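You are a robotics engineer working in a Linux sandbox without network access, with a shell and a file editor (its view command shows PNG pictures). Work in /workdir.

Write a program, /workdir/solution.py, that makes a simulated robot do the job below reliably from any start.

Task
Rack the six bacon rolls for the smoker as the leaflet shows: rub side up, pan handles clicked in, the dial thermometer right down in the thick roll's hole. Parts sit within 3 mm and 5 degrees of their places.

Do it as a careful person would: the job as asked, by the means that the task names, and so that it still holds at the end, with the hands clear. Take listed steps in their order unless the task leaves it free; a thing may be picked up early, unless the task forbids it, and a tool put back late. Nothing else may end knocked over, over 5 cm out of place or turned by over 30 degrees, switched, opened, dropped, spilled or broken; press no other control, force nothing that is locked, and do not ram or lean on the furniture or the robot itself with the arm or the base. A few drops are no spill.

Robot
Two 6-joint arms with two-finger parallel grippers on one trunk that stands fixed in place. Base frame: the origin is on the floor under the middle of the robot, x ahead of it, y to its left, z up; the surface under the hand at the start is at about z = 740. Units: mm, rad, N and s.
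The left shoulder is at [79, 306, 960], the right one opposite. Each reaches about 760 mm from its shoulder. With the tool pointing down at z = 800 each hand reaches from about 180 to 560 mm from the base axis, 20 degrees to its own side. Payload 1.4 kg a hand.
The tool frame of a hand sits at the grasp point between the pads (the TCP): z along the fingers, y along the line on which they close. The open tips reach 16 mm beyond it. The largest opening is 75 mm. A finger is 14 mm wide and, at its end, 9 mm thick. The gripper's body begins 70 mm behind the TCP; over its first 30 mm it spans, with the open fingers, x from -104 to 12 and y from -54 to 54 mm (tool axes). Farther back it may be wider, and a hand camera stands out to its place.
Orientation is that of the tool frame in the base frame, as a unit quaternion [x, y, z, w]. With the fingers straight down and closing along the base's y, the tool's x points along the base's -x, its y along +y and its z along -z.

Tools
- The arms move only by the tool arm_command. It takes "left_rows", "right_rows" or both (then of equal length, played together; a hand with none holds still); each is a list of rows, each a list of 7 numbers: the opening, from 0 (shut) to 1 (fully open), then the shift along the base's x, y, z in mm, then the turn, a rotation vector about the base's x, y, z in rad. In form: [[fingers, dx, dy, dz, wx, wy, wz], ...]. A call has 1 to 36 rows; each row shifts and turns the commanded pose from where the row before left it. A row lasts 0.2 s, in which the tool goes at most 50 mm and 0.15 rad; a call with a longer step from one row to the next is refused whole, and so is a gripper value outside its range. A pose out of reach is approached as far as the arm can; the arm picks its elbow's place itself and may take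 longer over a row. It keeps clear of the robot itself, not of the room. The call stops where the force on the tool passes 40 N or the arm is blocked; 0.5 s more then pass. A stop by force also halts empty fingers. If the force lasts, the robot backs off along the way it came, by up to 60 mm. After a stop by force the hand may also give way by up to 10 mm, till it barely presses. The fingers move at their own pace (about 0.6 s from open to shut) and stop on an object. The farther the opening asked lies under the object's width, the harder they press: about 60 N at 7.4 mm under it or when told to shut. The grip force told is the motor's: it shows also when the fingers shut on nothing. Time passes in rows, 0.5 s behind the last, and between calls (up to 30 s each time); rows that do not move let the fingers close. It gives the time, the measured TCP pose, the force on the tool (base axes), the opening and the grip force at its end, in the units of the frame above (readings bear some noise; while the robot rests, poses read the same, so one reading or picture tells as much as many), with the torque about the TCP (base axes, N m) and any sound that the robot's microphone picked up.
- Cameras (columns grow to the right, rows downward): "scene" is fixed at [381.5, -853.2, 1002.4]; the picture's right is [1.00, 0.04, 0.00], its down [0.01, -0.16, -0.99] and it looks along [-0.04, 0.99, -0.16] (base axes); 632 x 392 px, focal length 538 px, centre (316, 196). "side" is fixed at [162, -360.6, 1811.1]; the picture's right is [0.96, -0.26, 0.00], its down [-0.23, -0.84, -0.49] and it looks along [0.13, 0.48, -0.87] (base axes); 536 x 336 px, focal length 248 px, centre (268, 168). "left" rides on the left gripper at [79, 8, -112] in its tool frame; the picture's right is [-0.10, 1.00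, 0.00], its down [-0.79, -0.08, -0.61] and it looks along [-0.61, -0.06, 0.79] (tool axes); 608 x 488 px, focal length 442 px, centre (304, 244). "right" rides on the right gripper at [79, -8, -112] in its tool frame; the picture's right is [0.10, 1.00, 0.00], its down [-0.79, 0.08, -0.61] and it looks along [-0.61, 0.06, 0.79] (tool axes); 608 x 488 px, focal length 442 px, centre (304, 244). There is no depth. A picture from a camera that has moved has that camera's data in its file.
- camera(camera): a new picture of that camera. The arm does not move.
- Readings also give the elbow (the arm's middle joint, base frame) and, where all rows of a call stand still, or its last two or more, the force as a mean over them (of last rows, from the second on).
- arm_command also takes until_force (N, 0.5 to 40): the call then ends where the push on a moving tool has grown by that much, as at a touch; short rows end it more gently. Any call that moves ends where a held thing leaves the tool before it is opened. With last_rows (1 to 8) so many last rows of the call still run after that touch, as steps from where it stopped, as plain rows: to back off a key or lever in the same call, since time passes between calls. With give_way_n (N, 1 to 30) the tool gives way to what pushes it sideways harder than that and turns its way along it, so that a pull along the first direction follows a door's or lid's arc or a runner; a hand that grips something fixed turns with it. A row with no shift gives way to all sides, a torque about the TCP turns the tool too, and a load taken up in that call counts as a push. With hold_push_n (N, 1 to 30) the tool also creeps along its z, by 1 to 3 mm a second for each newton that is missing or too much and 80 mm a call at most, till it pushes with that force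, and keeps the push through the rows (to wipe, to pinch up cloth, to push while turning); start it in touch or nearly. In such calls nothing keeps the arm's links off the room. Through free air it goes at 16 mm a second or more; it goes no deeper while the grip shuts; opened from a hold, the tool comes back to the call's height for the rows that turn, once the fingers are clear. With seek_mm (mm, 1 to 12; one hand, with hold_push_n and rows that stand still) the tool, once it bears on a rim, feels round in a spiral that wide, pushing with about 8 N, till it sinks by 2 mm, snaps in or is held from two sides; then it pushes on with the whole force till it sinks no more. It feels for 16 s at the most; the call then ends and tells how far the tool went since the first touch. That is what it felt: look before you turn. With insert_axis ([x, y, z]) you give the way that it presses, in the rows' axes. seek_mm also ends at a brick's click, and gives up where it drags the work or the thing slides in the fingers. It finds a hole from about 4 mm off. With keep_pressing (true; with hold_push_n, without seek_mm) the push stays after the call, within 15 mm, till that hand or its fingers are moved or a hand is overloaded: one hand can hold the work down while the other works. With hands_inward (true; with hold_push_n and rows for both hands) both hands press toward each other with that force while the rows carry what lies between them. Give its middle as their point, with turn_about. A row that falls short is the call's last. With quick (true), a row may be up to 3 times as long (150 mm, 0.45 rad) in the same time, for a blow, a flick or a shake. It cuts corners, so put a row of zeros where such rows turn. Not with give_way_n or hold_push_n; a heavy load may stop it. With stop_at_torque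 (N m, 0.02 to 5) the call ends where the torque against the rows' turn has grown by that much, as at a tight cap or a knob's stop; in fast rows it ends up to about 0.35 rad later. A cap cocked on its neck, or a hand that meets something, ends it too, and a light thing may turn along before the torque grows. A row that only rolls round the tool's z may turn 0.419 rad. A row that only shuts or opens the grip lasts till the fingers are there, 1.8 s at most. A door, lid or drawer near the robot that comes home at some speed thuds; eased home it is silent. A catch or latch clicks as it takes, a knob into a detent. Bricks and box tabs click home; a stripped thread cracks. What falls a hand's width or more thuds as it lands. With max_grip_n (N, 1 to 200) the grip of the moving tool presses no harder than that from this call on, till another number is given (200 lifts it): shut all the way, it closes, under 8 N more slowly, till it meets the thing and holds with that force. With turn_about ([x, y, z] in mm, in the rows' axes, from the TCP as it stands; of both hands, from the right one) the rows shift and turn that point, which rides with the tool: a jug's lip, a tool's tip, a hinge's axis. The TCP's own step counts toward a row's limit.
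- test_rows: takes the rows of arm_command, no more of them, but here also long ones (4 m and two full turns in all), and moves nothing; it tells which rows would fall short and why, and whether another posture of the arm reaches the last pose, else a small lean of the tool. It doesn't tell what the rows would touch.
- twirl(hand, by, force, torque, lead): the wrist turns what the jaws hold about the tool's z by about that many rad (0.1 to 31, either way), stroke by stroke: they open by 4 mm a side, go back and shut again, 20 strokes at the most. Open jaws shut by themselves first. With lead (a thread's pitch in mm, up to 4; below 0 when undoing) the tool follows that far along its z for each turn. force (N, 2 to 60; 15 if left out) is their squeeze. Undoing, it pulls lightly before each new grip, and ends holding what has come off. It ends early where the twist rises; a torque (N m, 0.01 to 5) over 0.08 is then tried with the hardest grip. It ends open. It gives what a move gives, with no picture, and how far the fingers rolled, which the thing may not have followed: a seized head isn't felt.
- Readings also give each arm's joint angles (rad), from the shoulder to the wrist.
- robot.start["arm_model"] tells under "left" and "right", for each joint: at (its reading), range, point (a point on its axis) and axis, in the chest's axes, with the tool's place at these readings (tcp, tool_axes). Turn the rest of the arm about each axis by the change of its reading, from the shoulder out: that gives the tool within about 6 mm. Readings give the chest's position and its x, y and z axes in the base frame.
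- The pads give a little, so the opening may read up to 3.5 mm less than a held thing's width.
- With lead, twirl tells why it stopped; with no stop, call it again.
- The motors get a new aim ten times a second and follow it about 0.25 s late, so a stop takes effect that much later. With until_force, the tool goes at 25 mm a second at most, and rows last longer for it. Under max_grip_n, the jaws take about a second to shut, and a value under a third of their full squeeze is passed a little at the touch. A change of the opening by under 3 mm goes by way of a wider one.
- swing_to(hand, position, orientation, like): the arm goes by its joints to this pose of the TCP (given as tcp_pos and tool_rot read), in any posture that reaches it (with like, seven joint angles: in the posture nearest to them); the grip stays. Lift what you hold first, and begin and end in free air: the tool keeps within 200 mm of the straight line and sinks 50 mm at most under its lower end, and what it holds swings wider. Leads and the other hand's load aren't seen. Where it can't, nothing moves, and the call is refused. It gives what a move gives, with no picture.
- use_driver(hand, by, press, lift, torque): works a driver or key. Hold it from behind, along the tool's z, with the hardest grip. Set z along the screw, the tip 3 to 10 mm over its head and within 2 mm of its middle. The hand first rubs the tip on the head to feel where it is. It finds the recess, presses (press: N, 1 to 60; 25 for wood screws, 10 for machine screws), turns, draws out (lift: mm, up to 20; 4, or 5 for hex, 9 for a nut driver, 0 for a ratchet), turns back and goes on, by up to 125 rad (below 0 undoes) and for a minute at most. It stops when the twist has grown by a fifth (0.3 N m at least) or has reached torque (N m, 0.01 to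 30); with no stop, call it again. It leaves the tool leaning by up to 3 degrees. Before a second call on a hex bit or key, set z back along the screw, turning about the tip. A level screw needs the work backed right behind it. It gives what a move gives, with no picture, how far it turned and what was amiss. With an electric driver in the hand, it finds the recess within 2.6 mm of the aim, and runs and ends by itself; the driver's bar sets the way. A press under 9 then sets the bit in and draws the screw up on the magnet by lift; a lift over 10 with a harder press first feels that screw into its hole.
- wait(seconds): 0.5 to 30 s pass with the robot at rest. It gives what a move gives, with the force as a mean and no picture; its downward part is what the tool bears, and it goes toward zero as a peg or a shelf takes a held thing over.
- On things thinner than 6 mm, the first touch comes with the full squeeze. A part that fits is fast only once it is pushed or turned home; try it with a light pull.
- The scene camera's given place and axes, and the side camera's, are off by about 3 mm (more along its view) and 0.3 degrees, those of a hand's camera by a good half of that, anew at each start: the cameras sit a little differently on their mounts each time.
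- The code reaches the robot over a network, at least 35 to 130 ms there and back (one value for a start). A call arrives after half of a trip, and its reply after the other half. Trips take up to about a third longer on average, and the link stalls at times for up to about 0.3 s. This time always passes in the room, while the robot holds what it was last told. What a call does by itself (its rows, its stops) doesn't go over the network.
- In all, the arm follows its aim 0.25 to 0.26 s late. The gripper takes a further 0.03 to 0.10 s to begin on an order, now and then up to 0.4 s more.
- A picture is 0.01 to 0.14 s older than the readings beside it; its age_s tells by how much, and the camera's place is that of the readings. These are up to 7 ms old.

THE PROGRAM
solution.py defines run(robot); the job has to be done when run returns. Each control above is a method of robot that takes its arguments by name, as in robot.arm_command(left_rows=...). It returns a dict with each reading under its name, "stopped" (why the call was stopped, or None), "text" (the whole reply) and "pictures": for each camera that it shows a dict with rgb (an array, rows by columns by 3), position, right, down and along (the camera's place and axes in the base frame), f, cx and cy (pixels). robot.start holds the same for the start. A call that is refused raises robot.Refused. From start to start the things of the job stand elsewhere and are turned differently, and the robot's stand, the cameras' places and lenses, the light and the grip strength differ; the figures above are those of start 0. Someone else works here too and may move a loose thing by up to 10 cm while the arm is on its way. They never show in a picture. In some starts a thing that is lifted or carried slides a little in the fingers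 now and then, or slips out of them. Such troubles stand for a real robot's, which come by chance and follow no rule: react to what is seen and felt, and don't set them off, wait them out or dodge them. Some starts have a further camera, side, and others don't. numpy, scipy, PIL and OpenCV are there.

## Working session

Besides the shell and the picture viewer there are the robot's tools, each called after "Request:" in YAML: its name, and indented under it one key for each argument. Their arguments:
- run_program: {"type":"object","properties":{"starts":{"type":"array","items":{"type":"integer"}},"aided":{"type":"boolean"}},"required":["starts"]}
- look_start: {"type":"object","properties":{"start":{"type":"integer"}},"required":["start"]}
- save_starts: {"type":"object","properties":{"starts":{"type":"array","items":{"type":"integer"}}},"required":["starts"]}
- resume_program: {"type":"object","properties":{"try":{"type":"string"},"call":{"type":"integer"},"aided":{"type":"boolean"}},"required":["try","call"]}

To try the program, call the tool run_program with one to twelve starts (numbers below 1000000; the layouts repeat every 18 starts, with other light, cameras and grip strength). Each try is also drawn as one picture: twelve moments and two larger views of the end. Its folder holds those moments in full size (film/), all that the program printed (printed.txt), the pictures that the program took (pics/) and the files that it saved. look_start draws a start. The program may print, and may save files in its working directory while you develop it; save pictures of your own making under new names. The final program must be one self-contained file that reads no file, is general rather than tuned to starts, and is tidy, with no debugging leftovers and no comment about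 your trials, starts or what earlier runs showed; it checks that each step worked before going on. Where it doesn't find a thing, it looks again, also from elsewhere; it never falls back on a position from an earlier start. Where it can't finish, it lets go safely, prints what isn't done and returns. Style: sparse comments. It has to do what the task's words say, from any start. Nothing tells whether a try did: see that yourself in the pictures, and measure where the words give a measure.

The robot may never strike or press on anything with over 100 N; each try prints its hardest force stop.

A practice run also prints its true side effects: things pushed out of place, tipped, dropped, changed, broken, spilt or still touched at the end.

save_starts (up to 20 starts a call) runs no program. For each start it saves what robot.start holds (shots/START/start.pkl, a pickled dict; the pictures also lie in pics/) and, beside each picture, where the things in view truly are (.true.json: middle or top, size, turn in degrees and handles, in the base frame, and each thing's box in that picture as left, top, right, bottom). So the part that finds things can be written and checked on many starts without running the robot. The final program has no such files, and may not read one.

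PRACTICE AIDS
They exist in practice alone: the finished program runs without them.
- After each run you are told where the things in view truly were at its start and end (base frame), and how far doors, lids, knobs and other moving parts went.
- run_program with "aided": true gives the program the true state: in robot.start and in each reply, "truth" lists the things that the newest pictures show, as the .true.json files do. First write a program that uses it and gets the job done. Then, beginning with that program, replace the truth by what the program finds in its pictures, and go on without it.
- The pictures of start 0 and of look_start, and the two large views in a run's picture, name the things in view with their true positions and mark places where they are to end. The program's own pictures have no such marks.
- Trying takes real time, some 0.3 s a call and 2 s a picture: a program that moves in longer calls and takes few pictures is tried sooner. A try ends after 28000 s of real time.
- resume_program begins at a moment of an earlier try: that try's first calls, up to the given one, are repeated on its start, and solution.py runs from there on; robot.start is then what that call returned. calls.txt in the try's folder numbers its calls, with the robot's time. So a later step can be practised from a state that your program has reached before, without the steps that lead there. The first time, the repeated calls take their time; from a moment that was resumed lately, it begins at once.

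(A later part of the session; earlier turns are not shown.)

```bash
cd /workdir && python dev/build.py dev/tail.py && wc -l src/*.py solution.py && ls runs 2>/dev/null | tail -5; ls; cat src/a_base.py src/b_shapes.py
```

```text
   208 src/a_base.py
   264 src/b_shapes.py
   324 src/c_vision.py
   355 src/d_world.py
   140 src/e_plan.py
   219 src/f_hands.py
   383 src/g_job.py
  2012 solution.py
  3905 total
024_start8
025_start14
025_start15
025_start3
025_start7
dev
pics
runs
shots
solution.py
src
start0
tmp
"""Racks six bacon rolls in the drip pan, sets the thermometer and clicks in the handles.

Known shapes are matched to the hand cameras' pictures. A Kalman filter turns the matches into
poses of the things and into corrections of the arms' readings. Units: mm, rad, N.
"""
import itertools
import re
from collections import Counter
from contextlib import suppress
from dataclasses import dataclass, field

import cv2
import numpy as np
from scipy.ndimage import gaussian_filter1d, maximum_filter1d
from scipy.spatial import ConvexHull
from scipy.spatial.transform import Rotation

TABLE = 740.0
SIDE = {"left": 1, "right": -1}
FULL_OPENING = 75.0


class Stuck(Exception):
    """The job cannot go on."""


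# ---------------------------------------------------------------- poses (4 x 4, or stacks of them)

def pose(R=np.eye(3), p=(0, 0, 0)):
    R, p = np.asarray(R, float), np.asarray(p, float)
    M = np.zeros(np.broadcast_shapes(R.shape[:-2], p.shape[:-1]) + (4, 4))
    M[..., :3, :3], M[..., :3, 3], M[..., 3, 3] = R, p, 1
    return M


def shift(x=0, y=0, z=0):
    return pose(p=(x, y, z))


def turn(axis, angle):
    i, j = (axis + 1) % 3, (axis + 2) % 3
    M = pose(p=np.zeros(np.shape(angle) + (3,)))
    M[..., i, i] = M[..., j, j] = np.cos(angle)
    M[..., j, i], M[..., i, j] = np.sin(angle), -np.sin(angle)
    return M


def rx(angle):
    return turn(0, angle)


def ry(angle):
    return turn(1, angle)


def rz(angle):
    return turn(2, angle)


def degrees(first, last, step):
    return np.radians(np.arange(first, last + step / 2, step))


def inv(M):
    R = M[..., :3, :3].swapaxes(-1, -2)
    return pose(R, -(R @ M[..., :3, 3:])[..., 0])


def apply(M, points):
    return points @ M[..., :3, :3].swapaxes(-1, -2) + M[..., None, :3, 3]


def chain(*stacks):
    """All products of one pose from each stack."""
    out = np.eye(4)[None]
    for stack in stacks:
        out = (out[:, None] @ np.reshape(stack, (-1, 4, 4))).reshape(-1, 4, 4)
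    return out


def twist(v):
    v = np.array(v, float)
    return pose(Rotation.from_rotvec(v[..., 3:]).as_matrix(), v[..., :3])


def untwist(M):
    return np.concatenate([M[..., :3, 3], Rotation.from_matrix(M[..., :3, :3]).as_rotvec()], -1)


def adjoint(M):
    R = M[:3, :3]
    return np.block([[R, np.cross(M[:3, 3], R.T).T], [np.zeros((3, 3)), R]])


def gap(A, B):
    """Distance and angle between two poses."""
    v = untwist(inv(A) @ B)
    return norm(v[..., :3]), norm(v[..., 3:])


def norm(v):
    return np.sqrt(np.einsum("...i,...i", v, v))


def unit(v):
    return v / np.maximum(norm(v), 1e-9)[..., None]


def ramp(x, low, high):
    return np.clip((x - low) / (high - low), 0, 1)


def grid(*axes):
    return np.array(list(itertools.product(*axes)), float)


def box_distance(points, boxes):
    """To the nearest box. A box is its middle, its half size and its corner radius."""
    out = abs(points[..., None, :] - boxes[:, :3]) - boxes[:, 3:6] + boxes[:, 6:]
    return (norm(np.maximum(out, 0)) + np.minimum(out.max(-1), 0) - boxes[:, 6]).min(-1)


def spread(*sigmas):
    return np.diag(np.square(np.hstack(sigmas), dtype=float))


# ---------------------------------------------------------------- the arms

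DOWN = ry(np.pi)
JOINT_LOW = np.array([-2.58, -1.536, 0.58, -1.536, -1.536, -2.059])
JOINT_HIGH = np.array([2.58, 2.059, 3.054, 1.536, 1.536, 2.059])
WRIST_TO_TCP = (43.8, 0, 166.4)
TRUNK = np.array([(0, 0, TABLE, 148, 414, 108, 0)]
                 + [(60, 300 * s, 930, 42, 42, 100, 30) for s in SIDE.values()])
CAMERA = {hand: pose(p=(79, 7.7 * s, -112.4)) @ rz(s * 0.0974) @ ry(-0.6585) @ rz(np.pi / 2)
          for hand, s in SIDE.items()}


def shoulder(hand):
    return np.array([60, 300 * SIDE[hand], 960.0])


def forward(hand, q):
    q = np.moveaxis(q, -1, 0)
    return (shift(*shoulder(hand)) @ rz(q[0]) @ shift(20) @ ry(q[1]) @ shift(z=264) @ ry(q[2])
            @ shift(-60, 0, 245) @ ry(q[3]) @ shift(z=73.9) @ rx(q[4]) @ rz(q[5])
            @ shift(*WRIST_TO_TCP))


def backward(hand, M):
    """Joint angles for tool poses; out of reach, the elbow's angle falls below its limit."""
    wrist = M[..., :3, 3] - M[..., :3, :3] @ WRIST_TO_TCP - shoulder(hand)
    q0 = np.arctan2(wrist[..., 1], wrist[..., 0])
    A = rz(-q0) @ M
    pitch = np.arctan2(A[..., 0, 2], A[..., 2, 2]) % (2 * np.pi)
    r = norm(wrist[..., :2]) - 20 - 73.9 * np.sin(pitch)
    z = wrist[..., 2] - 73.9 * np.cos(pitch)
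    upper, fore = 264, np.hypot(245, 60)
    c = (r * r + z * z - upper ** 2 - fore ** 2) / (2 * upper * fore)
    bend = np.arccos(np.clip(c, -1, 1))
    q1 = np.arctan2(r, z) - np.arctan2(fore * np.sin(bend), upper + fore * np.cos(bend))
    q2 = bend + np.arctan2(60, 245) - 100 * np.maximum(c - 1, 0)
    return np.stack([q0, q1, q2, pitch - q1 - q2, -np.arcsin(np.clip(A[..., 1, 2], -1, 1)),
                     np.arctan2(A[..., 1, 0], A[..., 1, 1])], -1)


def finger_back(z):
    return np.interp(-z, (-16, 30, 52), (-7, -50, -104))


def finger(opening, side, tip):
    """Points on one wedge-shaped finger, in the tool frame."""
    z = np.array([16, 9, 2, -5, -12, -19, -26, -33, -39, -45, -52, -70])
    back, thickness = finger_back(z), np.interp(-z, (-16, 0, 52), (tip, 9, 23))
    return np.vstack([np.c_[x, side * (opening / 2 + y), z] for y in (0 * z, thickness)
                      for x in (7 - np.minimum(z, 0) / 25, back, back / 2)])


def in_fingers(points, opening):
    """Whether points in the tool frame are in the way of the fingers or of the palm."""
    x, y, z = np.moveaxis(points, -1, 0)
    beside = (abs(y) > opening / 2) & (abs(y) < opening / 2 + 30)
    return (z < 19) & (x < 14) & (x > finger_back(z) - 8) & (beside | (z < -55))


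def hand_points(hand, opening):
    palm = grid(np.linspace(-104, 12, 6), np.linspace(-56, 56, 6), [-70])
    wrist = np.vstack([grid((-104, -46, 12), (-56, 0, 56), (-100, -135)),
                       grid((-89, -44, 1), (-45, 0, 45), (-170, -205))])
    camera = apply(CAMERA[hand], grid((-22, 0, 22), (-20, 0, 20), (-24, 4)))
    return np.vstack([finger(opening, 1, 9), finger(opening, -1, 9), palm, wrist, camera])


def joint_room(q):
    return np.minimum(q - JOINT_LOW, JOINT_HIGH - q).min(-1)


def allowed(hand, q):
    """Whether hand and wrist keep off the trunk, and the wrist off the table's things."""
    tools, points = forward(hand, q), hand_points(hand, 70)
    axes = rz(q[:, 0]) @ ry(q[:, 1:4].sum(1))
    wrist = apply(tools, -np.array([WRIST_TO_TCP]))
    wrist = np.hstack([wrist, wrist - 73.9 * axes[:, None, :3, 2]])
    out = (box_distance(wrist, TRUNK).min(1) > 62) & (wrist[:, 1, 2] > TABLE + 150)
    near = out & (tools[:, 0, 3] < 360)
    corners = points[ConvexHull(points).vertices]
    out[near] = box_distance(apply(tools[near], corners), TRUNK).min(1) > 21
    return out


# ---------------------------------------------------------------- the things' shapes
# A row of edges: point, tangent, the two faces' normals, colour step outward, wire radius, and
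# whether it shows only as an outline.

UP = (0, 0, 1)
BLUE_INSIDE, RED_INSIDE = (0, .7, 0), (0, -.35, -1)
BRIGHT_INSIDE, DARK_INSIDE = (-.7, .7, 0), (.7, 0, 0)


def edge_rows(points, tangent, face=(0, 0, 0), other=None, step=(0, 0, 0), radius=0, outline=0):
    parts = points, tangent, face, face if other is None else other, step
    n = len(points)
    return np.hstack([np.broadcast_to(p, (n, 3)) for p in parts] + [[[radius, outline]] * n])


def line(a, b, n, **kind):
    a, b = np.array(a, float), np.array(b, float)
    return edge_rows(a + np.linspace(0, 1, n + 2)[1:-1, None] * (b - a), unit(b - a), **kind)


def circle(middle, r, n, slopes=(0, 0), **kind):
    """Between two faces whose normals lean outward from straight up by these degrees."""
    axes = rz(np.arange(n) * 2 * np.pi / n)
    face, other = ((axes @ ry(np.radians(slope)))[:, :3, 2] for slope in slopes)
    return edge_rows(middle + r * axes[:, :3, 0], axes[:, :3, 1], face, other, **kind)


def rectangle(middle, x, y, n, top=True, **kind):
    corners = np.add(middle, [(x, -y, 0), (x, y, 0), (-x, y, 0), (-x, -y, 0)])
    return np.vstack([line(a, b, n, face=np.cross(unit(b - a), UP), other=UP if top else None,
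                           **kind) for a, b in zip(corners, np.roll(corners, -1, 0))])


def moved_edges(M, edges):
    directions = edges[:, 3:12].reshape(-1, 3, 3) @ M[:3, :3].T
    return np.c_[apply(M, edges[:, :3]), directions.reshape(-1, 9), edges[:, 12:]]


def border(x, y, z, n):
    return rectangle((0, 0, z), x, y, n)[:, :3]


def plate_marks(colour, x, y, z):
    return [(colour, 1, border(x - 9, y - 9, z, 6)), (colour, -1, border(x + 9, y + 9, z, 6)),
            (colour, 1, grid((-x / 2, 0, x / 2), (-y / 2, 0, y / 2), [z]))]


@dataclass(eq=False)
class Rest:
    """A way to lie in which a shape is searched for."""
    pose: np.ndarray
    sigma: tuple
    marks: list                 # (colour, weight, points)
    period: float = 180         # degrees of yaw after which the marks repeat
    variants: tuple = (np.eye(4),)  # turns of the thing that the marks do not tell apart


@dataclass(eq=False)
class Shape:
    name: str
    count: int
    edges: np.ndarray
    boxes: list
    rests: list
    two_way: bool = False       # the same when turned end for end
    blur: tuple = (.15, .003, .002)  # mm, rad and share of the distance that a match is off
    good: float = .65           # least quality of a match
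    glimpse: float = .2         # least share of it that must be in sight for a match
    solid: bool = True
    skin: np.ndarray = None     # surface points, normals and colours
    plain: np.ndarray = None    # points at which it shows no colour
    grasps: np.ndarray = None   # tool poses in the thing's frame
    widths: np.ndarray = None
    dislike: np.ndarray = 0     # cost of each grasp
    squeeze: float = 200
    depth: float = 12           # how far it goes down into its place
    plugs: bool = False         # it has pins that go into holes
    hull: np.ndarray = field(init=False)

    def __post_init__(self):
        self.boxes = np.array(self.boxes, float)
        self.hull = np.vstack([b[:3] + grid(*[np.linspace(-h, h, int(2 + h / 14))
                                              for h in b[3:6] - b[6] / 4]) for b in self.boxes])
        if self.grasps is not None:
            widths, dislike, _ = np.broadcast_arrays(self.widths, self.dislike, self.grasps[:, 0, 0])
            fit = ~in_fingers(apply(inv(self.grasps), self.edges[:, :3]), widths[:, None] + 7).any(1)
            fit |= not self.plugs
            self.grasps, self.widths, self.dislike = self.grasps[fit], widths[fit], dislike[fit]


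FLAT = (12, 12, .1, .001, .001, .12)
LOOSE = (8, 8, 10, .25, .25, .2)
QUARTERS = rz(degrees(0, 270, 90))
HEADINGS = QUARTERS[::2]
PITCHES = ry(degrees(-52.5, 52.5, 7.5))
SOCKETS = grid((-40, 40), (-139, 139), [29.5])
PAN_FLOOR = 4
GRIP = 72                       # of a handle, over its pins' ends
BLOCK = np.array([135, -90, 80])
HANDLE_BLOCKS = grid([136], (-75, 75), [36])


def pan_shape():
    edges = [rectangle((0, 0, 22.6), 123, 128, 26, step=BLUE_INSIDE, outline=1),
             rectangle((0, 0, .9), 122.4, 126.4, 26, top=False, step=BLUE_INSIDE)]
    edges += [circle(s, 7.5, 12, step=BRIGHT_INSIDE) for s in SOCKETS]
    edges += [circle(s - (0, 0, 1.4), 3, 8, step=DARK_INSIDE) for s in SOCKETS]
    boxes = [(0, 0, 2, 122, 126, 2, 0)] + [(x, y, 15, 7.5, 7.5, 15, 2) for x, y, _ in SOCKETS]
    for s in (-1, 1):
        boxes += [(121.3 * s, 0, 11.3, 1.7, 128, 11.3, 0), (0, 126.3 * s, 11.3, 123, 1.7, 11.3, 0)]
    rest = Rest(shift(z=TABLE), FLAT, plate_marks("blue", 123, 128, 12), 90, QUARTERS[:2])
    return Shape("pan", 1, np.vstack(edges), boxes, [rest], two_way=True, blur=(.15, .001, .001),
                 glimpse=.04)


def rack_board_shape():
    edges = [rectangle((0, 0, 8.7), 165, 140, 14, outline=1)]
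    edges += [rectangle(b, 13, 55, 5) for b in HANDLE_BLOCKS]
    boxes = [(0, 0, 5, 165, 140, 5, 0)] + [(x, y, 23, 13, 55, 13, 0) for x, y, _ in HANDLE_BLOCKS]
    rest = Rest(shift(z=TABLE), FLAT, plate_marks("wood", 165, 140, 9), variants=QUARTERS)
    return Shape("rack board", 1, np.vstack(edges), boxes, [rest], blur=(.5, .003, .002), good=.75)


def meat_board_shape():
    edges = [rectangle((0, 0, 9.5), 165, 122.5, 14, step=BRIGHT_INSIDE, outline=1),
             rectangle(BLOCK - (0, 0, 70), 20, 20, 4, top=False, step=DARK_INSIDE)]
    for x, y in grid((-1, 1), (-1, 1)):
        corner = BLOCK + (20 * x, 20 * y, 0)
        edges.append(line(corner - (0, 0, 70), corner, 5, face=(x, 0, 0), other=(0, y, 0),
                          outline=1))
    boxes = [(0, 0, 5, 165, 122.5, 5, 0), (*BLOCK[:2], 45, 20, 20, 35, 0)]
    rest = Rest(shift(z=TABLE), FLAT, plate_marks("white", 165, 122.5, 9), variants=HEADINGS)
    return Shape("meat board", 1, np.vstack(edges), boxes, [rest], blur=(.5, .003, .002), good=.75)


def rack_shape():
    wires, boxes = [], []
    for s in (-1, 1):
        wires += [((55 * s, -119.2, 2), (55 * s, 119.2, 2), 18),
                  ((-55, 119.2 * s, 2), (55, 119.2 * s, 2), 8),
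                  ((-27, 39 * s, 25), (27, 39 * s, 25), 5)]
        boxes += [(55 * s, 0, 2, 2, 121, 2, 2), (0, 119.2 * s, 2, 57, 2, 2, 2),
                  (0, 39 * s, 24, 29, 3, 3, 2), (27 * s, 0, 11.8, 2, 100, 2, 2),
                  (0, 117 * s, 14, 29, 3, 13, 2)]
        for y in (-78, 0, 78):
            wires.append(((27 * s, y - 16.3, 11.8), (27 * s, y + 16.3, 11.8), 4))
            wires += [((27 * s, y + 16.3 * u, 11.8), (27 * s, y + 39 * u, 25), 3) for u in (-1, 1)]
    edges = np.vstack([line(*w, radius=2) for w in wires])
    marks = [("steel", 1, edges[:, :3]),
             ("steel", -1, grid((-42, 0, 42), np.linspace(-100, 100, 8), [6]))]
    leaning = [ry(a) @ DOWN @ shift(z=-8.5 - 5 * abs(np.sin(a))) for a in degrees(-40, 40, 5)]
    grasps = chain(shift(z=11.8) @ rz(np.pi / 2), HEADINGS, leaning)
    rests = [Rest(shift(z=TABLE + 10), (6, 6, .5, .004, .004, .08), marks),
             Rest(shift(z=TABLE + 8), LOOSE, marks), Rest(shift(z=TABLE + 25), LOOSE, marks)]
    return Shape("rack", 2, edges, boxes, rests, two_way=True, blur=(.2, .003, .003), glimpse=.1,
                 solid=False, grasps=grasps, widths=58, depth=19)


def handle_shape():
    edges = [line((-28, 0, 0), (28, 0, 0), 16, radius=8.9, step=RED_INSIDE)]
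    boxes = [(0, 0, 0, 29, 9, 9, 8)]
    ends = np.vstack([circle((0, 0, z), r, 18, slopes, step=RED_INSIDE, outline=1)
                      for z, r, slopes in ((0, 7.4, (0, 45)), (-1.5, 8.9, (45, 90)))])
    bend = apply(shift(34, 0, -6) @ ry(degrees(0, 90, 30)), [(0, 0, 6)])[:, 0]
    leg = [moved_edges(shift(29) @ ry(np.pi / 2), ends), circle((40, 0, -48), 5.9, 12),
           line((40, 0, -48), bend[-1], 9, radius=3), line((40, 0, -70), (40, 0, -51), 4, radius=3)]
    leg += [line(a, b, 1, radius=3) for a, b in zip(bend, bend[1:])]
    for M in HEADINGS:
        edges.append(moved_edges(M, np.vstack(leg)))
        boxes.append((40 * M[0, 0], 0, 37 - GRIP, 3, 3, 37, 3))
    marks = [("red", 1, grid(np.linspace(-26, 26, 6), (-4, 4), [0])),
             ("red", -.5, border(38, 17, 0, 4))]
    tilts = rx(np.radians([90, -90, 55, -55, 125, -125]))
    rests = [Rest(shift(z=TABLE + 12 + GRIP), (8, 8, 3, .05, .02, .2), marks),
             Rest(shift(z=TABLE + 18), (6, 6, 8, .15, .1, .15), marks, variants=tilts),
             Rest(shift(z=TABLE + 50), (8, 8, 14, .2, .25, .15), marks, variants=tilts)]
    grasps = chain(rx(degrees(-120, 120, 10)), HEADINGS, PITCHES, DOWN @ shift(z=-6),
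                   [np.eye(4), shift(z=-4)])
    dislike = 4 * ramp(abs(grasps[:, 0, 2]), .05, .4) + (norm(grasps[:, :3, 3]) - 6) / 2
    return Shape("handle", 2, np.vstack(edges), boxes, rests, two_way=True, blur=(.25, .008, .005),
                 good=.58, grasps=grasps, widths=18.5, dislike=dislike, depth=21.5, plugs=True)


def thermometer_shape():
    edges = [circle((0, 0, 0), 21.5, 32), circle((0, 0, -.7), 23.3, 32, (0, 90), outline=1),
             circle((0, 0, -10.7), 23.3, 32, (90, 135), outline=1),
             circle((0, 0, -13.6), 20.2, 32, (135, 180)),
             line((0, 0, -1), (0, 0, -10), 2, radius=23.3),
             line((0, 0, -19), (0, 0, -76), 16, radius=2)]
    boxes = [(0, 0, -6.5, x, y, 6.5, 2) for x, y in ((23.3, 8), (8, 23.3), (17.5, 17.5))]
    boxes.append((0, 0, -46, 2, 2, 35, 2))
    face = [("white", 1, circle((0, 0, 0), 15, 12)[:, :3]),
            ("white", -1, circle((0, 0, 0), 29, 12)[:, :3])]
    steel = [("grey", 1, circle((0, 0, 0), 8, 12)[:, :3]),
             ("grey", -1, circle((0, 0, 0), 31, 12)[:, :3])]
    lying, leaning = (chain(rz(degrees(0, 330, 30)), ry(np.array(tilts)), shift(z=10))
                      for tilts in ([1.45], [.7, 1.3, 1.9]))
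    rests = [Rest(shift(z=TABLE + 102), (6, 6, 4, .03, .03, .01), face, 0),
             Rest(shift(z=TABLE + 28), (7, 7, 6, .12, .12, .18), steel, 0, lying),
             Rest(shift(z=TABLE + 18), (6, 6, 5, .1, .1, .01), steel, 0, [DOWN @ shift(z=13)]),
             Rest(shift(z=TABLE + 60), (8, 8, 14, .2, .2, .18), steel, 0, leaning)]
    spins, upright = rz(degrees(0, 345, 15)), ry(degrees(-120, 120, 10))
    sideways = ry(np.r_[degrees(70, 120, 5), -degrees(70, 120, 5)])
    by_rim = np.vstack([chain(shift(z=-6), spins, upright, DOWN @ shift(z=-8)),
                        chain(shift(z=-1), spins, sideways, DOWN @ shift(z=-11))])
    by_faces = chain(shift(z=-7), spins, rx(np.radians([90, -90])), shift(z=-26))
    by_stem = chain(shift(z=-50), spins, ry(degrees(50, 310, 13)), DOWN @ shift(z=-7))
    counts = [len(by_rim), len(by_faces), len(by_stem)]
    dislike = np.r_[8 * ramp(by_rim[:, 2, 0], -.4, .1) + norm(by_rim[:, :3, 3] - (0, 0, -6)) - 8,
                    np.repeat([8, 16], counts[1:])]
    plain = np.vstack([circle((0, 0, -6), r, 12)[:, :3] for r in (8, 17)] + [edges[-1][:, :3]])
    return Shape("thermometer", 1, np.vstack(edges), boxes, rests, blur=(.2, .008, .004), good=.6,
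                 plain=plain, grasps=np.vstack([by_rim, by_faces, by_stem]),
                 widths=np.repeat([47, 14, 4], counts), dislike=dislike, squeeze=30, depth=32.5,
                 plugs=True)


# The slim roll on a capsule-shaped grid, from its open end on and from its top round:
# distance from the capsule's spine, orange and red. Each character is a level from "0" up.
ROLL_TABLE = """
@@ROLL@@
"""


def roll_shape(name, count, scale, edges):
    rows = np.array([[[ord(c) - ord("0") for c in part] for part in row.split()]
                     for row in ROLL_TABLE.replace("~", "\\").strip().splitlines()])
    n, _, m = rows.shape
    arc = ((np.arange(n) + .5) / n - .5) * (60 + 20 * np.pi)
    spine = np.clip(arc, -30, 30)
    way = chain(rx(-np.arange(m) * 2 * np.pi / m), ry((arc - spine) / 20))[:, :3, 2]
    points = way.reshape(m, n, 3).swapaxes(0, 1) * (10 + .3 * rows[:, 0, :, None])
    points[..., 0] += spine[:, None]
    points *= scale
    normals = unit(np.cross(np.gradient(points, axis=0),
                            np.roll(points, -1, 1) - np.roll(points, 1, 1)))
    skin = np.dstack([points, normals, 1.6 * rows[:, 1], .7 * rows[:, 2] - 12]).reshape(-1, 8)
    half = np.multiply((51, 21.3, 18), scale)
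    marks = [("meat", 1, grid(np.linspace(-42, 40, 7), (-11, 0, 11), [6]) * scale),
             ("meat", -.5, border(half[0] + 12, half[1] + 10, 0, 5))]
    grasps = chain(rx(degrees(-180, 172.5, 7.5)), HEADINGS, PITCHES, DOWN @ shift(z=-9))
    widths = 2 * np.hypot(half[1] * grasps[:, 1, 1], half[2] * grasps[:, 2, 1])
    variants = chain(rx(np.radians([0, 40, -40, 80, -80, 130, -130, 180])), HEADINGS)
    rests = [Rest(shift(z=TABLE + half[2] + z), sigma, marks, variants=variants)
             for z, sigma in ((9, (6, 6, 7, .25, .12, .15)), (36, (8, 8, 12, .25, .25, .15)))]
    return Shape(name, count, edges, [(0, 0, 0, *half, .6 * half[2])], rests,
                 blur=(.3, .01, .008), good=.62, skin=skin, grasps=grasps, widths=widths,
                 dislike=(grasps[:, 2, 1] / .4) ** 2, squeeze=22)


HOLE_TOP = 21
PAN, RACK_BOARD, MEAT_BOARD = pan_shape(), rack_board_shape(), meat_board_shape()
BOARDS = RACK_BOARD, MEAT_BOARD
RACK, HANDLE, THERMOMETER = rack_shape(), handle_shape(), thermometer_shape()
SLIM = roll_shape("slim roll", 5, (1.007, 1.007, 1.007), np.zeros((0, 17)))
THICK = roll_shape("thick roll", 1, (1.063, 1.281, 1.281),
                   circle((0, 0, HOLE_TOP), 3.6, 12, step=DARK_INSIDE))
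ROLLS = SLIM, THICK


def kin(shape):
    return ROLLS if shape in ROLLS else (shape,)
```

```bash
cd /workdir && cat src/c_vision.py
```

```text
# ---------------------------------------------------------------- matching shapes to a picture

def sample(image, uv):
    uv = np.ascontiguousarray(uv, np.float32)
    flat = uv.reshape(len(uv), -1, 2)
    out = cv2.remap(image, flat, None, cv2.INTER_LINEAR, borderMode=cv2.BORDER_REPLICATE)
    return out.reshape(uv.shape[:-1] + image.shape[2:])


class Lens:
    """A hand camera's projection and the part of its picture that the gripper hides."""

    def __init__(self, data, hand, opening):
        self.hand, self.opening, self.f = hand, opening, data["f"]
        self.centre = np.array([data["cx"], data["cy"]]) - .5
        blind, layers = np.zeros(data["rgb"].shape[:2], np.uint8), []
        for part in (grid((-104, 12), (-62, 62), (-67, -100)), finger(opening, 1, 3),
                     finger(opening, -1, 3)):
            uv = self.project(apply(inv(CAMERA[hand]), part))
            cv2.fillConvexPoly(blind, cv2.convexHull(uv.astype(np.int32)), 1)
            wide = cv2.dilate(blind, np.ones((13, 13)))
            wide[[0, -1]] = wide[:, [0, -1]] = 1
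            layers.append(cv2.distanceTransform(1 - wide, cv2.DIST_L2, 3))
        self.room = np.dstack([layers[2], layers[0]])

    def project(self, X):
        return X[..., :2] / np.maximum(X[..., 2:], 1) * self.f + self.centre

    def room_at(self, uv, X):
        """Pixels to the nearest blind part; the fingers do not hide what is before them."""
        x, y, z = np.moveaxis(apply(CAMERA[self.hand], X), -1, 0)
        before = (z < 25) & ((x > 11) | (x > -12) & (abs(y) < self.opening / 2 + 3))
        return np.where(before, *np.moveaxis(sample(self.room, uv), -1, 0)[::-1])

    def shows(self, X, margin=3):
        return (self.room_at(self.project(X), X) > margin) & (X[..., 2] > 30)

    def flow(self, M, points):
        """How the points' pixels move with a small twist of the thing."""
        X = apply(M, points)
        d = (M[:2, :3] - (X[:, :2] / X[:, 2:])[..., None] * M[2, :3]) * self.f / X[:, 2:, None]
        return np.concatenate([d, np.cross(points[:, None], d)], 2)


class Picture(Lens):
    def __init__(self, data, hand, opening):
        super().__init__(data, hand, opening)
        rgb = data["rgb"].astype(np.float32)
        grey = rgb[-60:, 150:-150].mean((0, 1))
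        r, g, b = np.moveaxis(rgb * (grey.mean() / grey) * (62 / grey.mean()) ** .7, 2, 0)
        light = (r + g + b) / 3 + 12
        # Channels: brightness, orange against blue, red against green.
        self.colour = np.dstack([40 * np.log(light / 74), 90 * (r - b) / light,
                                 45 * (r + b - 2 * g) / light])
        self.blurred = {}

    def chroma(self, pixels):
        level = round(2 * np.log2(max(pixels, .7)))
        if level not in self.blurred:
            self.blurred[level] = cv2.GaussianBlur(self.colour[..., 1:], (0, 0), 2 ** (level / 2))
        return self.blurred[level]

    def likeness(self, colour):
        """From -1 to 1 for each pixel, 0 where it does not tell."""
        light, orange, red = np.moveaxis(cv2.GaussianBlur(self.colour, (0, 0), 1), 2, 0)
        meat = np.maximum(ramp(orange, 55, 70), ramp(red, 5, 11) * ramp(orange, 15, 30))
        if colour == "steel":
            tint = cv2.morphologyEx(abs(orange), cv2.MORPH_BLACKHAT, np.ones((15, 15)))
            like = cv2.dilate(ramp(tint, 8, 22), np.ones((5, 5)))
        else:
            like = {"blue": ramp(-orange, 5, 25), "meat": meat,
                    "red": ramp(red, 20, 30) * ramp(orange, 65, 85),
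                    "grey": ramp(-abs(orange - 4), -21, -12) * ramp(-abs(light - 4), -28, -20),
                    "white": np.maximum(ramp(light, 15, 28) * ramp(-abs(orange - 5), -25, -15),
                                        meat / 2),
                    "wood": ramp(light, 8, 20) * ramp(orange, 15, 40) * (1 - meat)}[colour]
        return ((2 * like - 1) * (self.room[..., 0] > 0)).astype(np.float32)


def hidden(X, frames, halves):
    """Whether boxes (camera in each box's frame, half sizes) stand in front of points."""
    out, limit = np.zeros(len(X), bool), 1 - 3 / norm(X)
    middles = inv(frames)[:, :3, 3]
    along = (middles @ X.T / (X * X).sum(1)).clip(0, 1)
    aside = (middles ** 2).sum(1)[:, None] - along * (2 * middles @ X.T - along * (X * X).sum(1))
    for k in np.flatnonzero(aside.min(1, initial=np.inf) < (halves ** 2).sum(1)):
        rays = frames[k, :3, :3] @ X.T + 1e-9
        a, b = ((s * halves[k] - frames[k, :3, 3])[:, None] / rays for s in (-1, 1))
        near, far = np.minimum(a, b).max(0), np.maximum(a, b).min(0)
        out |= (near < far) & (near > 0) & (near < limit)
    return out


def outline(picture, skin, M):
    """Edges where a smooth thing's surface turns out of sight."""
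    X = apply(M, skin[:, :3])
    uv = picture.project(X)
    uv -= uv.mean(0)
    axes, _, _ = np.linalg.svd(uv.T @ uv)
    flat = uv @ axes
    flat /= flat.std(0)
    sector = np.floor(np.arctan2(flat[:, 0], flat[:, 1]) * 24 / np.pi)
    order = np.lexsort((-norm(flat), sector))
    pick = order[np.unique(sector[order], return_index=True)[1]]
    sight = unit(X[pick]) @ M[:3, :3]
    tangent = np.cross(skin[pick, 3:6], sight)
    return edge_rows(skin[pick, :3], unit(tangent))[norm(tangent) > .9]


class View:
    """What the picture holds around a shape's edges and skin, for a pose in the camera."""

    def __init__(self, picture, shape, M, blockers, reach):
        self.picture, self.reach, self.scale = picture, reach, picture.f / norm(M[:3, 3])
        edges, eye, others = shape.edges, inv(M)[:3, 3], blockers
        if shape.skin is not None:
            edges = np.vstack([edges, outline(picture, shape.skin, M)])
        elif shape.solid:
            own = inv(M @ pose(p=shape.boxes[:, :3])), np.maximum(shape.boxes[:, 3:6] - 1.5, .1)
            blockers = [np.concatenate(pair) for pair in zip(blockers, own)]

        def in_sight(points, margin):
            X = apply(M, points)
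            return picture.shows(X, margin) & ~hidden(X, *blockers)

        sight = unit(eye - edges[:, :3])
        a, b = (sight * edges[:, 6:9]).sum(1), (sight * edges[:, 9:12]).sum(1)
        facing = np.where(edges[:, 16] > 0, a * b < 0,
                          (np.maximum(a, b) > .08) | ~edges[:, 6:9].any(1))
        along = (sight * edges[:, 3:6]).sum(1, keepdims=True)
        facing &= abs(along[:, 0]) < .99
        front = edges[:, :3] + 1.3 * edges[:, 15:16] * unit(sight - along * edges[:, 3:6])
        self.edges = edges[facing & in_sight(front, 3 + edges[:, 15] * self.scale)]
        self.share = len(self.edges) / max(facing.sum(), 1)
        self.skin, self.plain = None, []
        if shape.plain is not None:
            X = apply(M, shape.plain)
            self.plain = picture.project(X[picture.shows(X) & ~hidden(X, *others)])
        if shape.skin is not None:
            slant = (unit(eye - shape.skin[:, :3]) * shape.skin[:, 3:6]).sum(1)
            keep = (slant > .35) & in_sight(shape.skin[:, :3], 2 * self.scale)
            self.share = keep.sum() / (slant > .35).sum()
            if keep.sum() < 30:
                self.edges = self.edges[:0]
            self.skin, self.slant = shape.skin[keep], slant[keep]
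        self.empty = len(self.edges) < 8
        if not self.empty:
            self.read_edges(M)
            if self.skin is not None:
                self.skin_uv = picture.project(apply(M, self.skin[:, :3]))
                self.skin_flow = picture.flow(M, self.skin[:, :3])

    def read_edges(self, M):
        """Edge strength across each edge, at half-pixel offsets within reach."""
        picture, edges = self.picture, self.edges
        X = apply(M, edges[:, :3])
        uv, flow = picture.project(X), picture.flow(M, edges[:, :3])
        along = unit((flow[..., :3] @ edges[:, 3:6, None])[..., 0])
        across = along[:, ::-1] * (1, -1)
        self.flow = (across[:, None] @ flow)[:, 0]
        outward = edges[:, 16] * (self.flow[:, :3] * (edges[:, 6:9] + edges[:, 9:12])).sum(1) > 0
        across[outward] *= -1
        self.flow[outward] *= -1
        ray = picture.project(X + edges[:, 15:16] * unit(np.cross(X, edges[:, 3:6] @ M[:3, :3].T)))
        half = abs(((ray - uv) * across).sum(1))
        span = int(self.reach + half.max() + 5)
        line_uv = uv[:, None] + np.arange(-span, span + .1, .5)[:, None] * across[:, None]
        colour = sum(sample(picture.colour, line_uv + k * along[:, None]) for k in (-1.5, 0, 1.5))
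        slope = gaussian_filter1d(colour, 1.4, axis=1, order=1) * 2 / 3
        step, free = edges[:, None, 12:15], picture.room_at(line_uv, X[:, None]) > 0
        self.offsets = np.arange(-self.reach, self.reach + .1, .5)
        row, sides = np.arange(len(edges))[:, None] + 0 * self.offsets, []
        for side in (-1, 1):
            signed = np.where(edges[:, 15:16] > 0, side, -1) * (slope * step).sum(2)
            strength = np.where(step.any(2), np.maximum(signed, 0), norm(slope))
            sides.append(sample(np.float32(np.sqrt(strength * free + 1) - 1),
                                np.dstack([2 * (self.offsets + side * half[:, None] + span), row])))
        self.strength = np.sqrt(sides[0] * sides[1])

    def best_twist(self, S):
        """Searches the twists that S allows, by rounds of random trials."""
        rng, L = np.random.default_rng(0), np.linalg.cholesky(S)
        J, rows = self.flow @ L, np.arange(len(self.flow))
        contrast = self.strength - gaussian_filter1d(self.strength, 16, axis=1)
        trials = rng.normal(size=(1500, 6)) * .9
        for width in (5, 3.5, 2.5, 1.5, 1):
            wide = gaussian_filter1d(maximum_filter1d(contrast, int(2 * width) + 1), width)
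            wide[:, [0, -1]] = 0
            index = np.rint(2 * (trials @ J.T + self.reach)).astype(int)
            score = wide[rows, index.clip(0, wide.shape[1] - 1)].sum(1) - (trials ** 2).sum(1)
            if self.skin is not None:
                some = slice(None, None, 1 + len(self.skin) // 130)
                uv = np.tensordot(np.float32(trials), np.float32(self.skin_flow[some] @ L), (1, 2))
                uv += np.float32(self.skin_uv[some])
                got, known = sample(self.picture.chroma(2 * self.scale), uv), self.skin[some, 6:]
                miss = sum(((got[..., c] - np.float32(known[:, c])) / noise) ** 2
                           for c, noise in enumerate((18, 6)))
                score += 200 * np.exp(-.5 * miss).mean(1)
            best = trials[np.argsort(-score)[:40]]
            step = np.linalg.cholesky(np.linalg.inv(4 * J.T @ J / len(J) / width ** 2
                                                    + 4 * np.eye(6)))
            trials = np.vstack([best, best.repeat(30, 0) + rng.normal(size=(1200, 6)) @ step.T])
        return L @ best[0]

    def equations(self, tolerance):
        """Normal equations for a twist towards the picture, and the match's quality."""
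        s, rows = self.strength, np.arange(len(self.edges))
        peak = np.zeros_like(s)
        peak[:, 1:-1] = s[:, 1:-1] * (s[:, 1:-1] >= np.maximum(s[:, :-2], s[:, 2:]))
        k = (peak * np.exp(-.5 * (self.offsets / 1.5 / tolerance) ** 2)).argmax(1)
        k = k.clip(1, s.shape[1] - 2)
        a, b, c = s[rows, k - 1], peak[rows, k], s[rows, k + 1]
        miss = self.offsets[k] + np.clip(.25 * (a - c) / np.minimum(a - 2 * b + c, -1e-6), -.3, .3)
        noise = max(.6, (.1 if self.skin is None else .5) * self.scale)
        weight = ramp(b, .3, 1.8) / (1 + (miss / max(tolerance, 1.5 * noise)) ** 2) ** 2
        J = self.flow * (weight / noise ** 2)[:, None]
        H, g = J.T @ self.flow, J.T @ miss
        quality = np.mean(ramp(b, .3, 1.2) * np.exp(-.5 * (miss / 2 / noise) ** 2))
        if len(self.plain):
            light, orange, _ = sample(self.picture.colour, self.plain).T
            quality *= ramp(np.mean(ramp(-abs(orange - 4), -28, -18) * ramp(light, -25, -15)), 0, .8)
        if self.skin is None:
            return H, g, quality
        image, likeness = self.picture.chroma(1.3 * self.scale), []
        seen = sample(image, self.skin_uv)
        slope = np.stack([sample(image, self.skin_uv + d) - sample(image, self.skin_uv - d)
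                          for d in np.eye(2)], 2) / 2
        for channel, noise in enumerate((9, 2.5)):
            known, got = self.skin[:, 6 + channel], seen[:, channel]
            J = (slope[:, channel, None] @ self.skin_flow)[:, 0]
            miss = known - got
            weight = self.slant / (1 + ((miss - np.median(miss)) / 1.5 / noise) ** 2)
            # The light may shift and scale each colour.
            light = np.c_[np.ones(len(known)), known, self.skin[:, 3:6]]
            both = np.c_[J, miss]
            both -= light @ np.linalg.solve(light.T * weight @ light + np.diag([0, 1e3, 5, 5, 5]),
                                            light.T * weight @ both)
            normal = both.T * weight @ both / noise ** 2 / 4
            H, g = H + normal[:6, :6], g + normal[:6, 6]
            likeness.append(1 - np.mean(np.minimum(miss ** 2, 3 * known.var() + 9 * noise ** 2))
                            / (2 * known.var() + 2 * noise ** 2))
        return H, g, .3 * quality + .7 * np.mean(likeness)


@dataclass
class Match:
    pose: np.ndarray            # in the camera
    covariance: np.ndarray
    quality: float
    share: float                # how much of the thing is in sight


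def match(picture, shape, guess, S, blockers, least_share):
    """Fits a shape near a guess with covariance S; None if too little of it is in sight."""
    M, view = guess, View(picture, shape, guess, blockers, 6)
    if view.empty or view.share < least_share:
        return None
    blur = np.sqrt(np.percentile((view.flow @ S * view.flow).sum(1), 90))
    for part in (1, .6, .25) if blur > 15 else (1, .25):
        if blur * part > 2 and not view.empty:
            view = View(picture, shape, M, blockers, int(min(3 * blur * part + 6, 60)))
            if not view.empty:
                M = M @ twist(view.best_twist(S * part ** 2))
    prior = np.linalg.inv(S)
    for tolerance in (4, 2.5, 1.5, 1.2, 1) + (1, 1) * (shape.skin is not None):
        view = View(picture, shape, M, blockers, 9)
        if view.empty:
            return None
        H, g, quality = view.equations(tolerance)
        if tolerance < 2 and quality < shape.good / 2:
            return Match(M, S, quality, view.share)
        last = M
        M = M @ twist(np.linalg.solve(H + prior, g - prior @ untwist(inv(guess) @ M)))
    R = np.linalg.inv(H + spread([1 / 40] * 3, [1 / .4] * 3))
    depth = last[:3, 3] @ last[:3, :3] * shape.blur[2]
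    floor = spread([shape.blur[0]] * 3, [shape.blur[1]] * 3)
    floor[:3, :3] += np.outer(depth, depth)
    doubt = max(.85 / max(quality, .3), 1) ** 4 * max(.7 / view.share, 1)
    return Match(last @ twist(R @ g), R + doubt * floor, quality, view.share)


def scan(picture, camera, rest, taken, edge, number):
    """The likeliest spots of a thing that lies somewhere as in rest, away from taken points."""
    marks = [(colour, weight, p) for colour, weight, points in rest.marks
             for p in apply(rest.pose, points)]
    radius = max(norm(p[:2]) for _, _, p in marks)
    cell = 3 if radius < 150 else 5
    pad = int(radius / cell) + 2
    floor = grid(np.arange(120, 800, 20), np.arange(-740, 760, 20), [TABLE])
    X = apply(inv(camera), floor)
    floor = floor[picture.shows(X) & (X[:, 2] < 700), :2]
    if not len(floor):
        return []
    corner = floor.min(0) - pad * cell
    size = (np.ptp(floor, axis=0) / cell).astype(int) + 2 * pad + 1
    likeness = {colour: picture.likeness(colour) for colour, _, _ in rest.marks}
    K = np.array([[picture.f, 0, picture.centre[0]], [0, picture.f, picture.centre[1]], [0, 0, 1]])
    layers = {}
    for colour, z in {(colour, round(p[2] / 4)) for colour, _, p in marks}:
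        plane = (inv(camera) @ shift(*corner, 4 * z))[:3, [1, 0, 3]] * (cell, cell, 1)
        layers[colour, z] = cv2.warpPerspective(cv2.GaussianBlur(likeness[colour], (0, 0), 1.5),
                                                K @ plane, size[::-1].tolist(),
                                                flags=cv2.INTER_LINEAR | cv2.WARP_INVERSE_MAP)
    step = min(110 * cell / radius, 10)
    yaws = degrees(0, max(rest.period - step, 0), step)
    scores = np.zeros((len(yaws), size[0] - 2 * pad, size[1] - 2 * pad), np.float32)
    for score, R in zip(scores, rz(yaws)):
        for colour, weight, p in marks:
            i, j = np.rint(R[:2, :2] @ p[:2] / cell).astype(int) + pad
            score += weight * layers[colour, round(p[2] / 4)][i:i + len(score),
                                                              j:j + score.shape[1]]
    best, which = scores.max(0) / sum(abs(m[1]) for m in marks), scores.argmax(0)
    xy = corner + cell * (pad + np.moveaxis(np.indices(best.shape), 0, -1))
    best[xy[..., 0] < edge] = 0
    for point in taken:
        best[norm(xy - point[:2]) < 25] = 0
    found = []
    while len(found) < number and best.max() > .3:
        i = np.unravel_index(best.argmax(), best.shape)
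        found.append(shift(*xy[i]) @ rz(yaws[which[i]]))
        best[norm(xy - xy[i]) < 35] = 0
    return found
```

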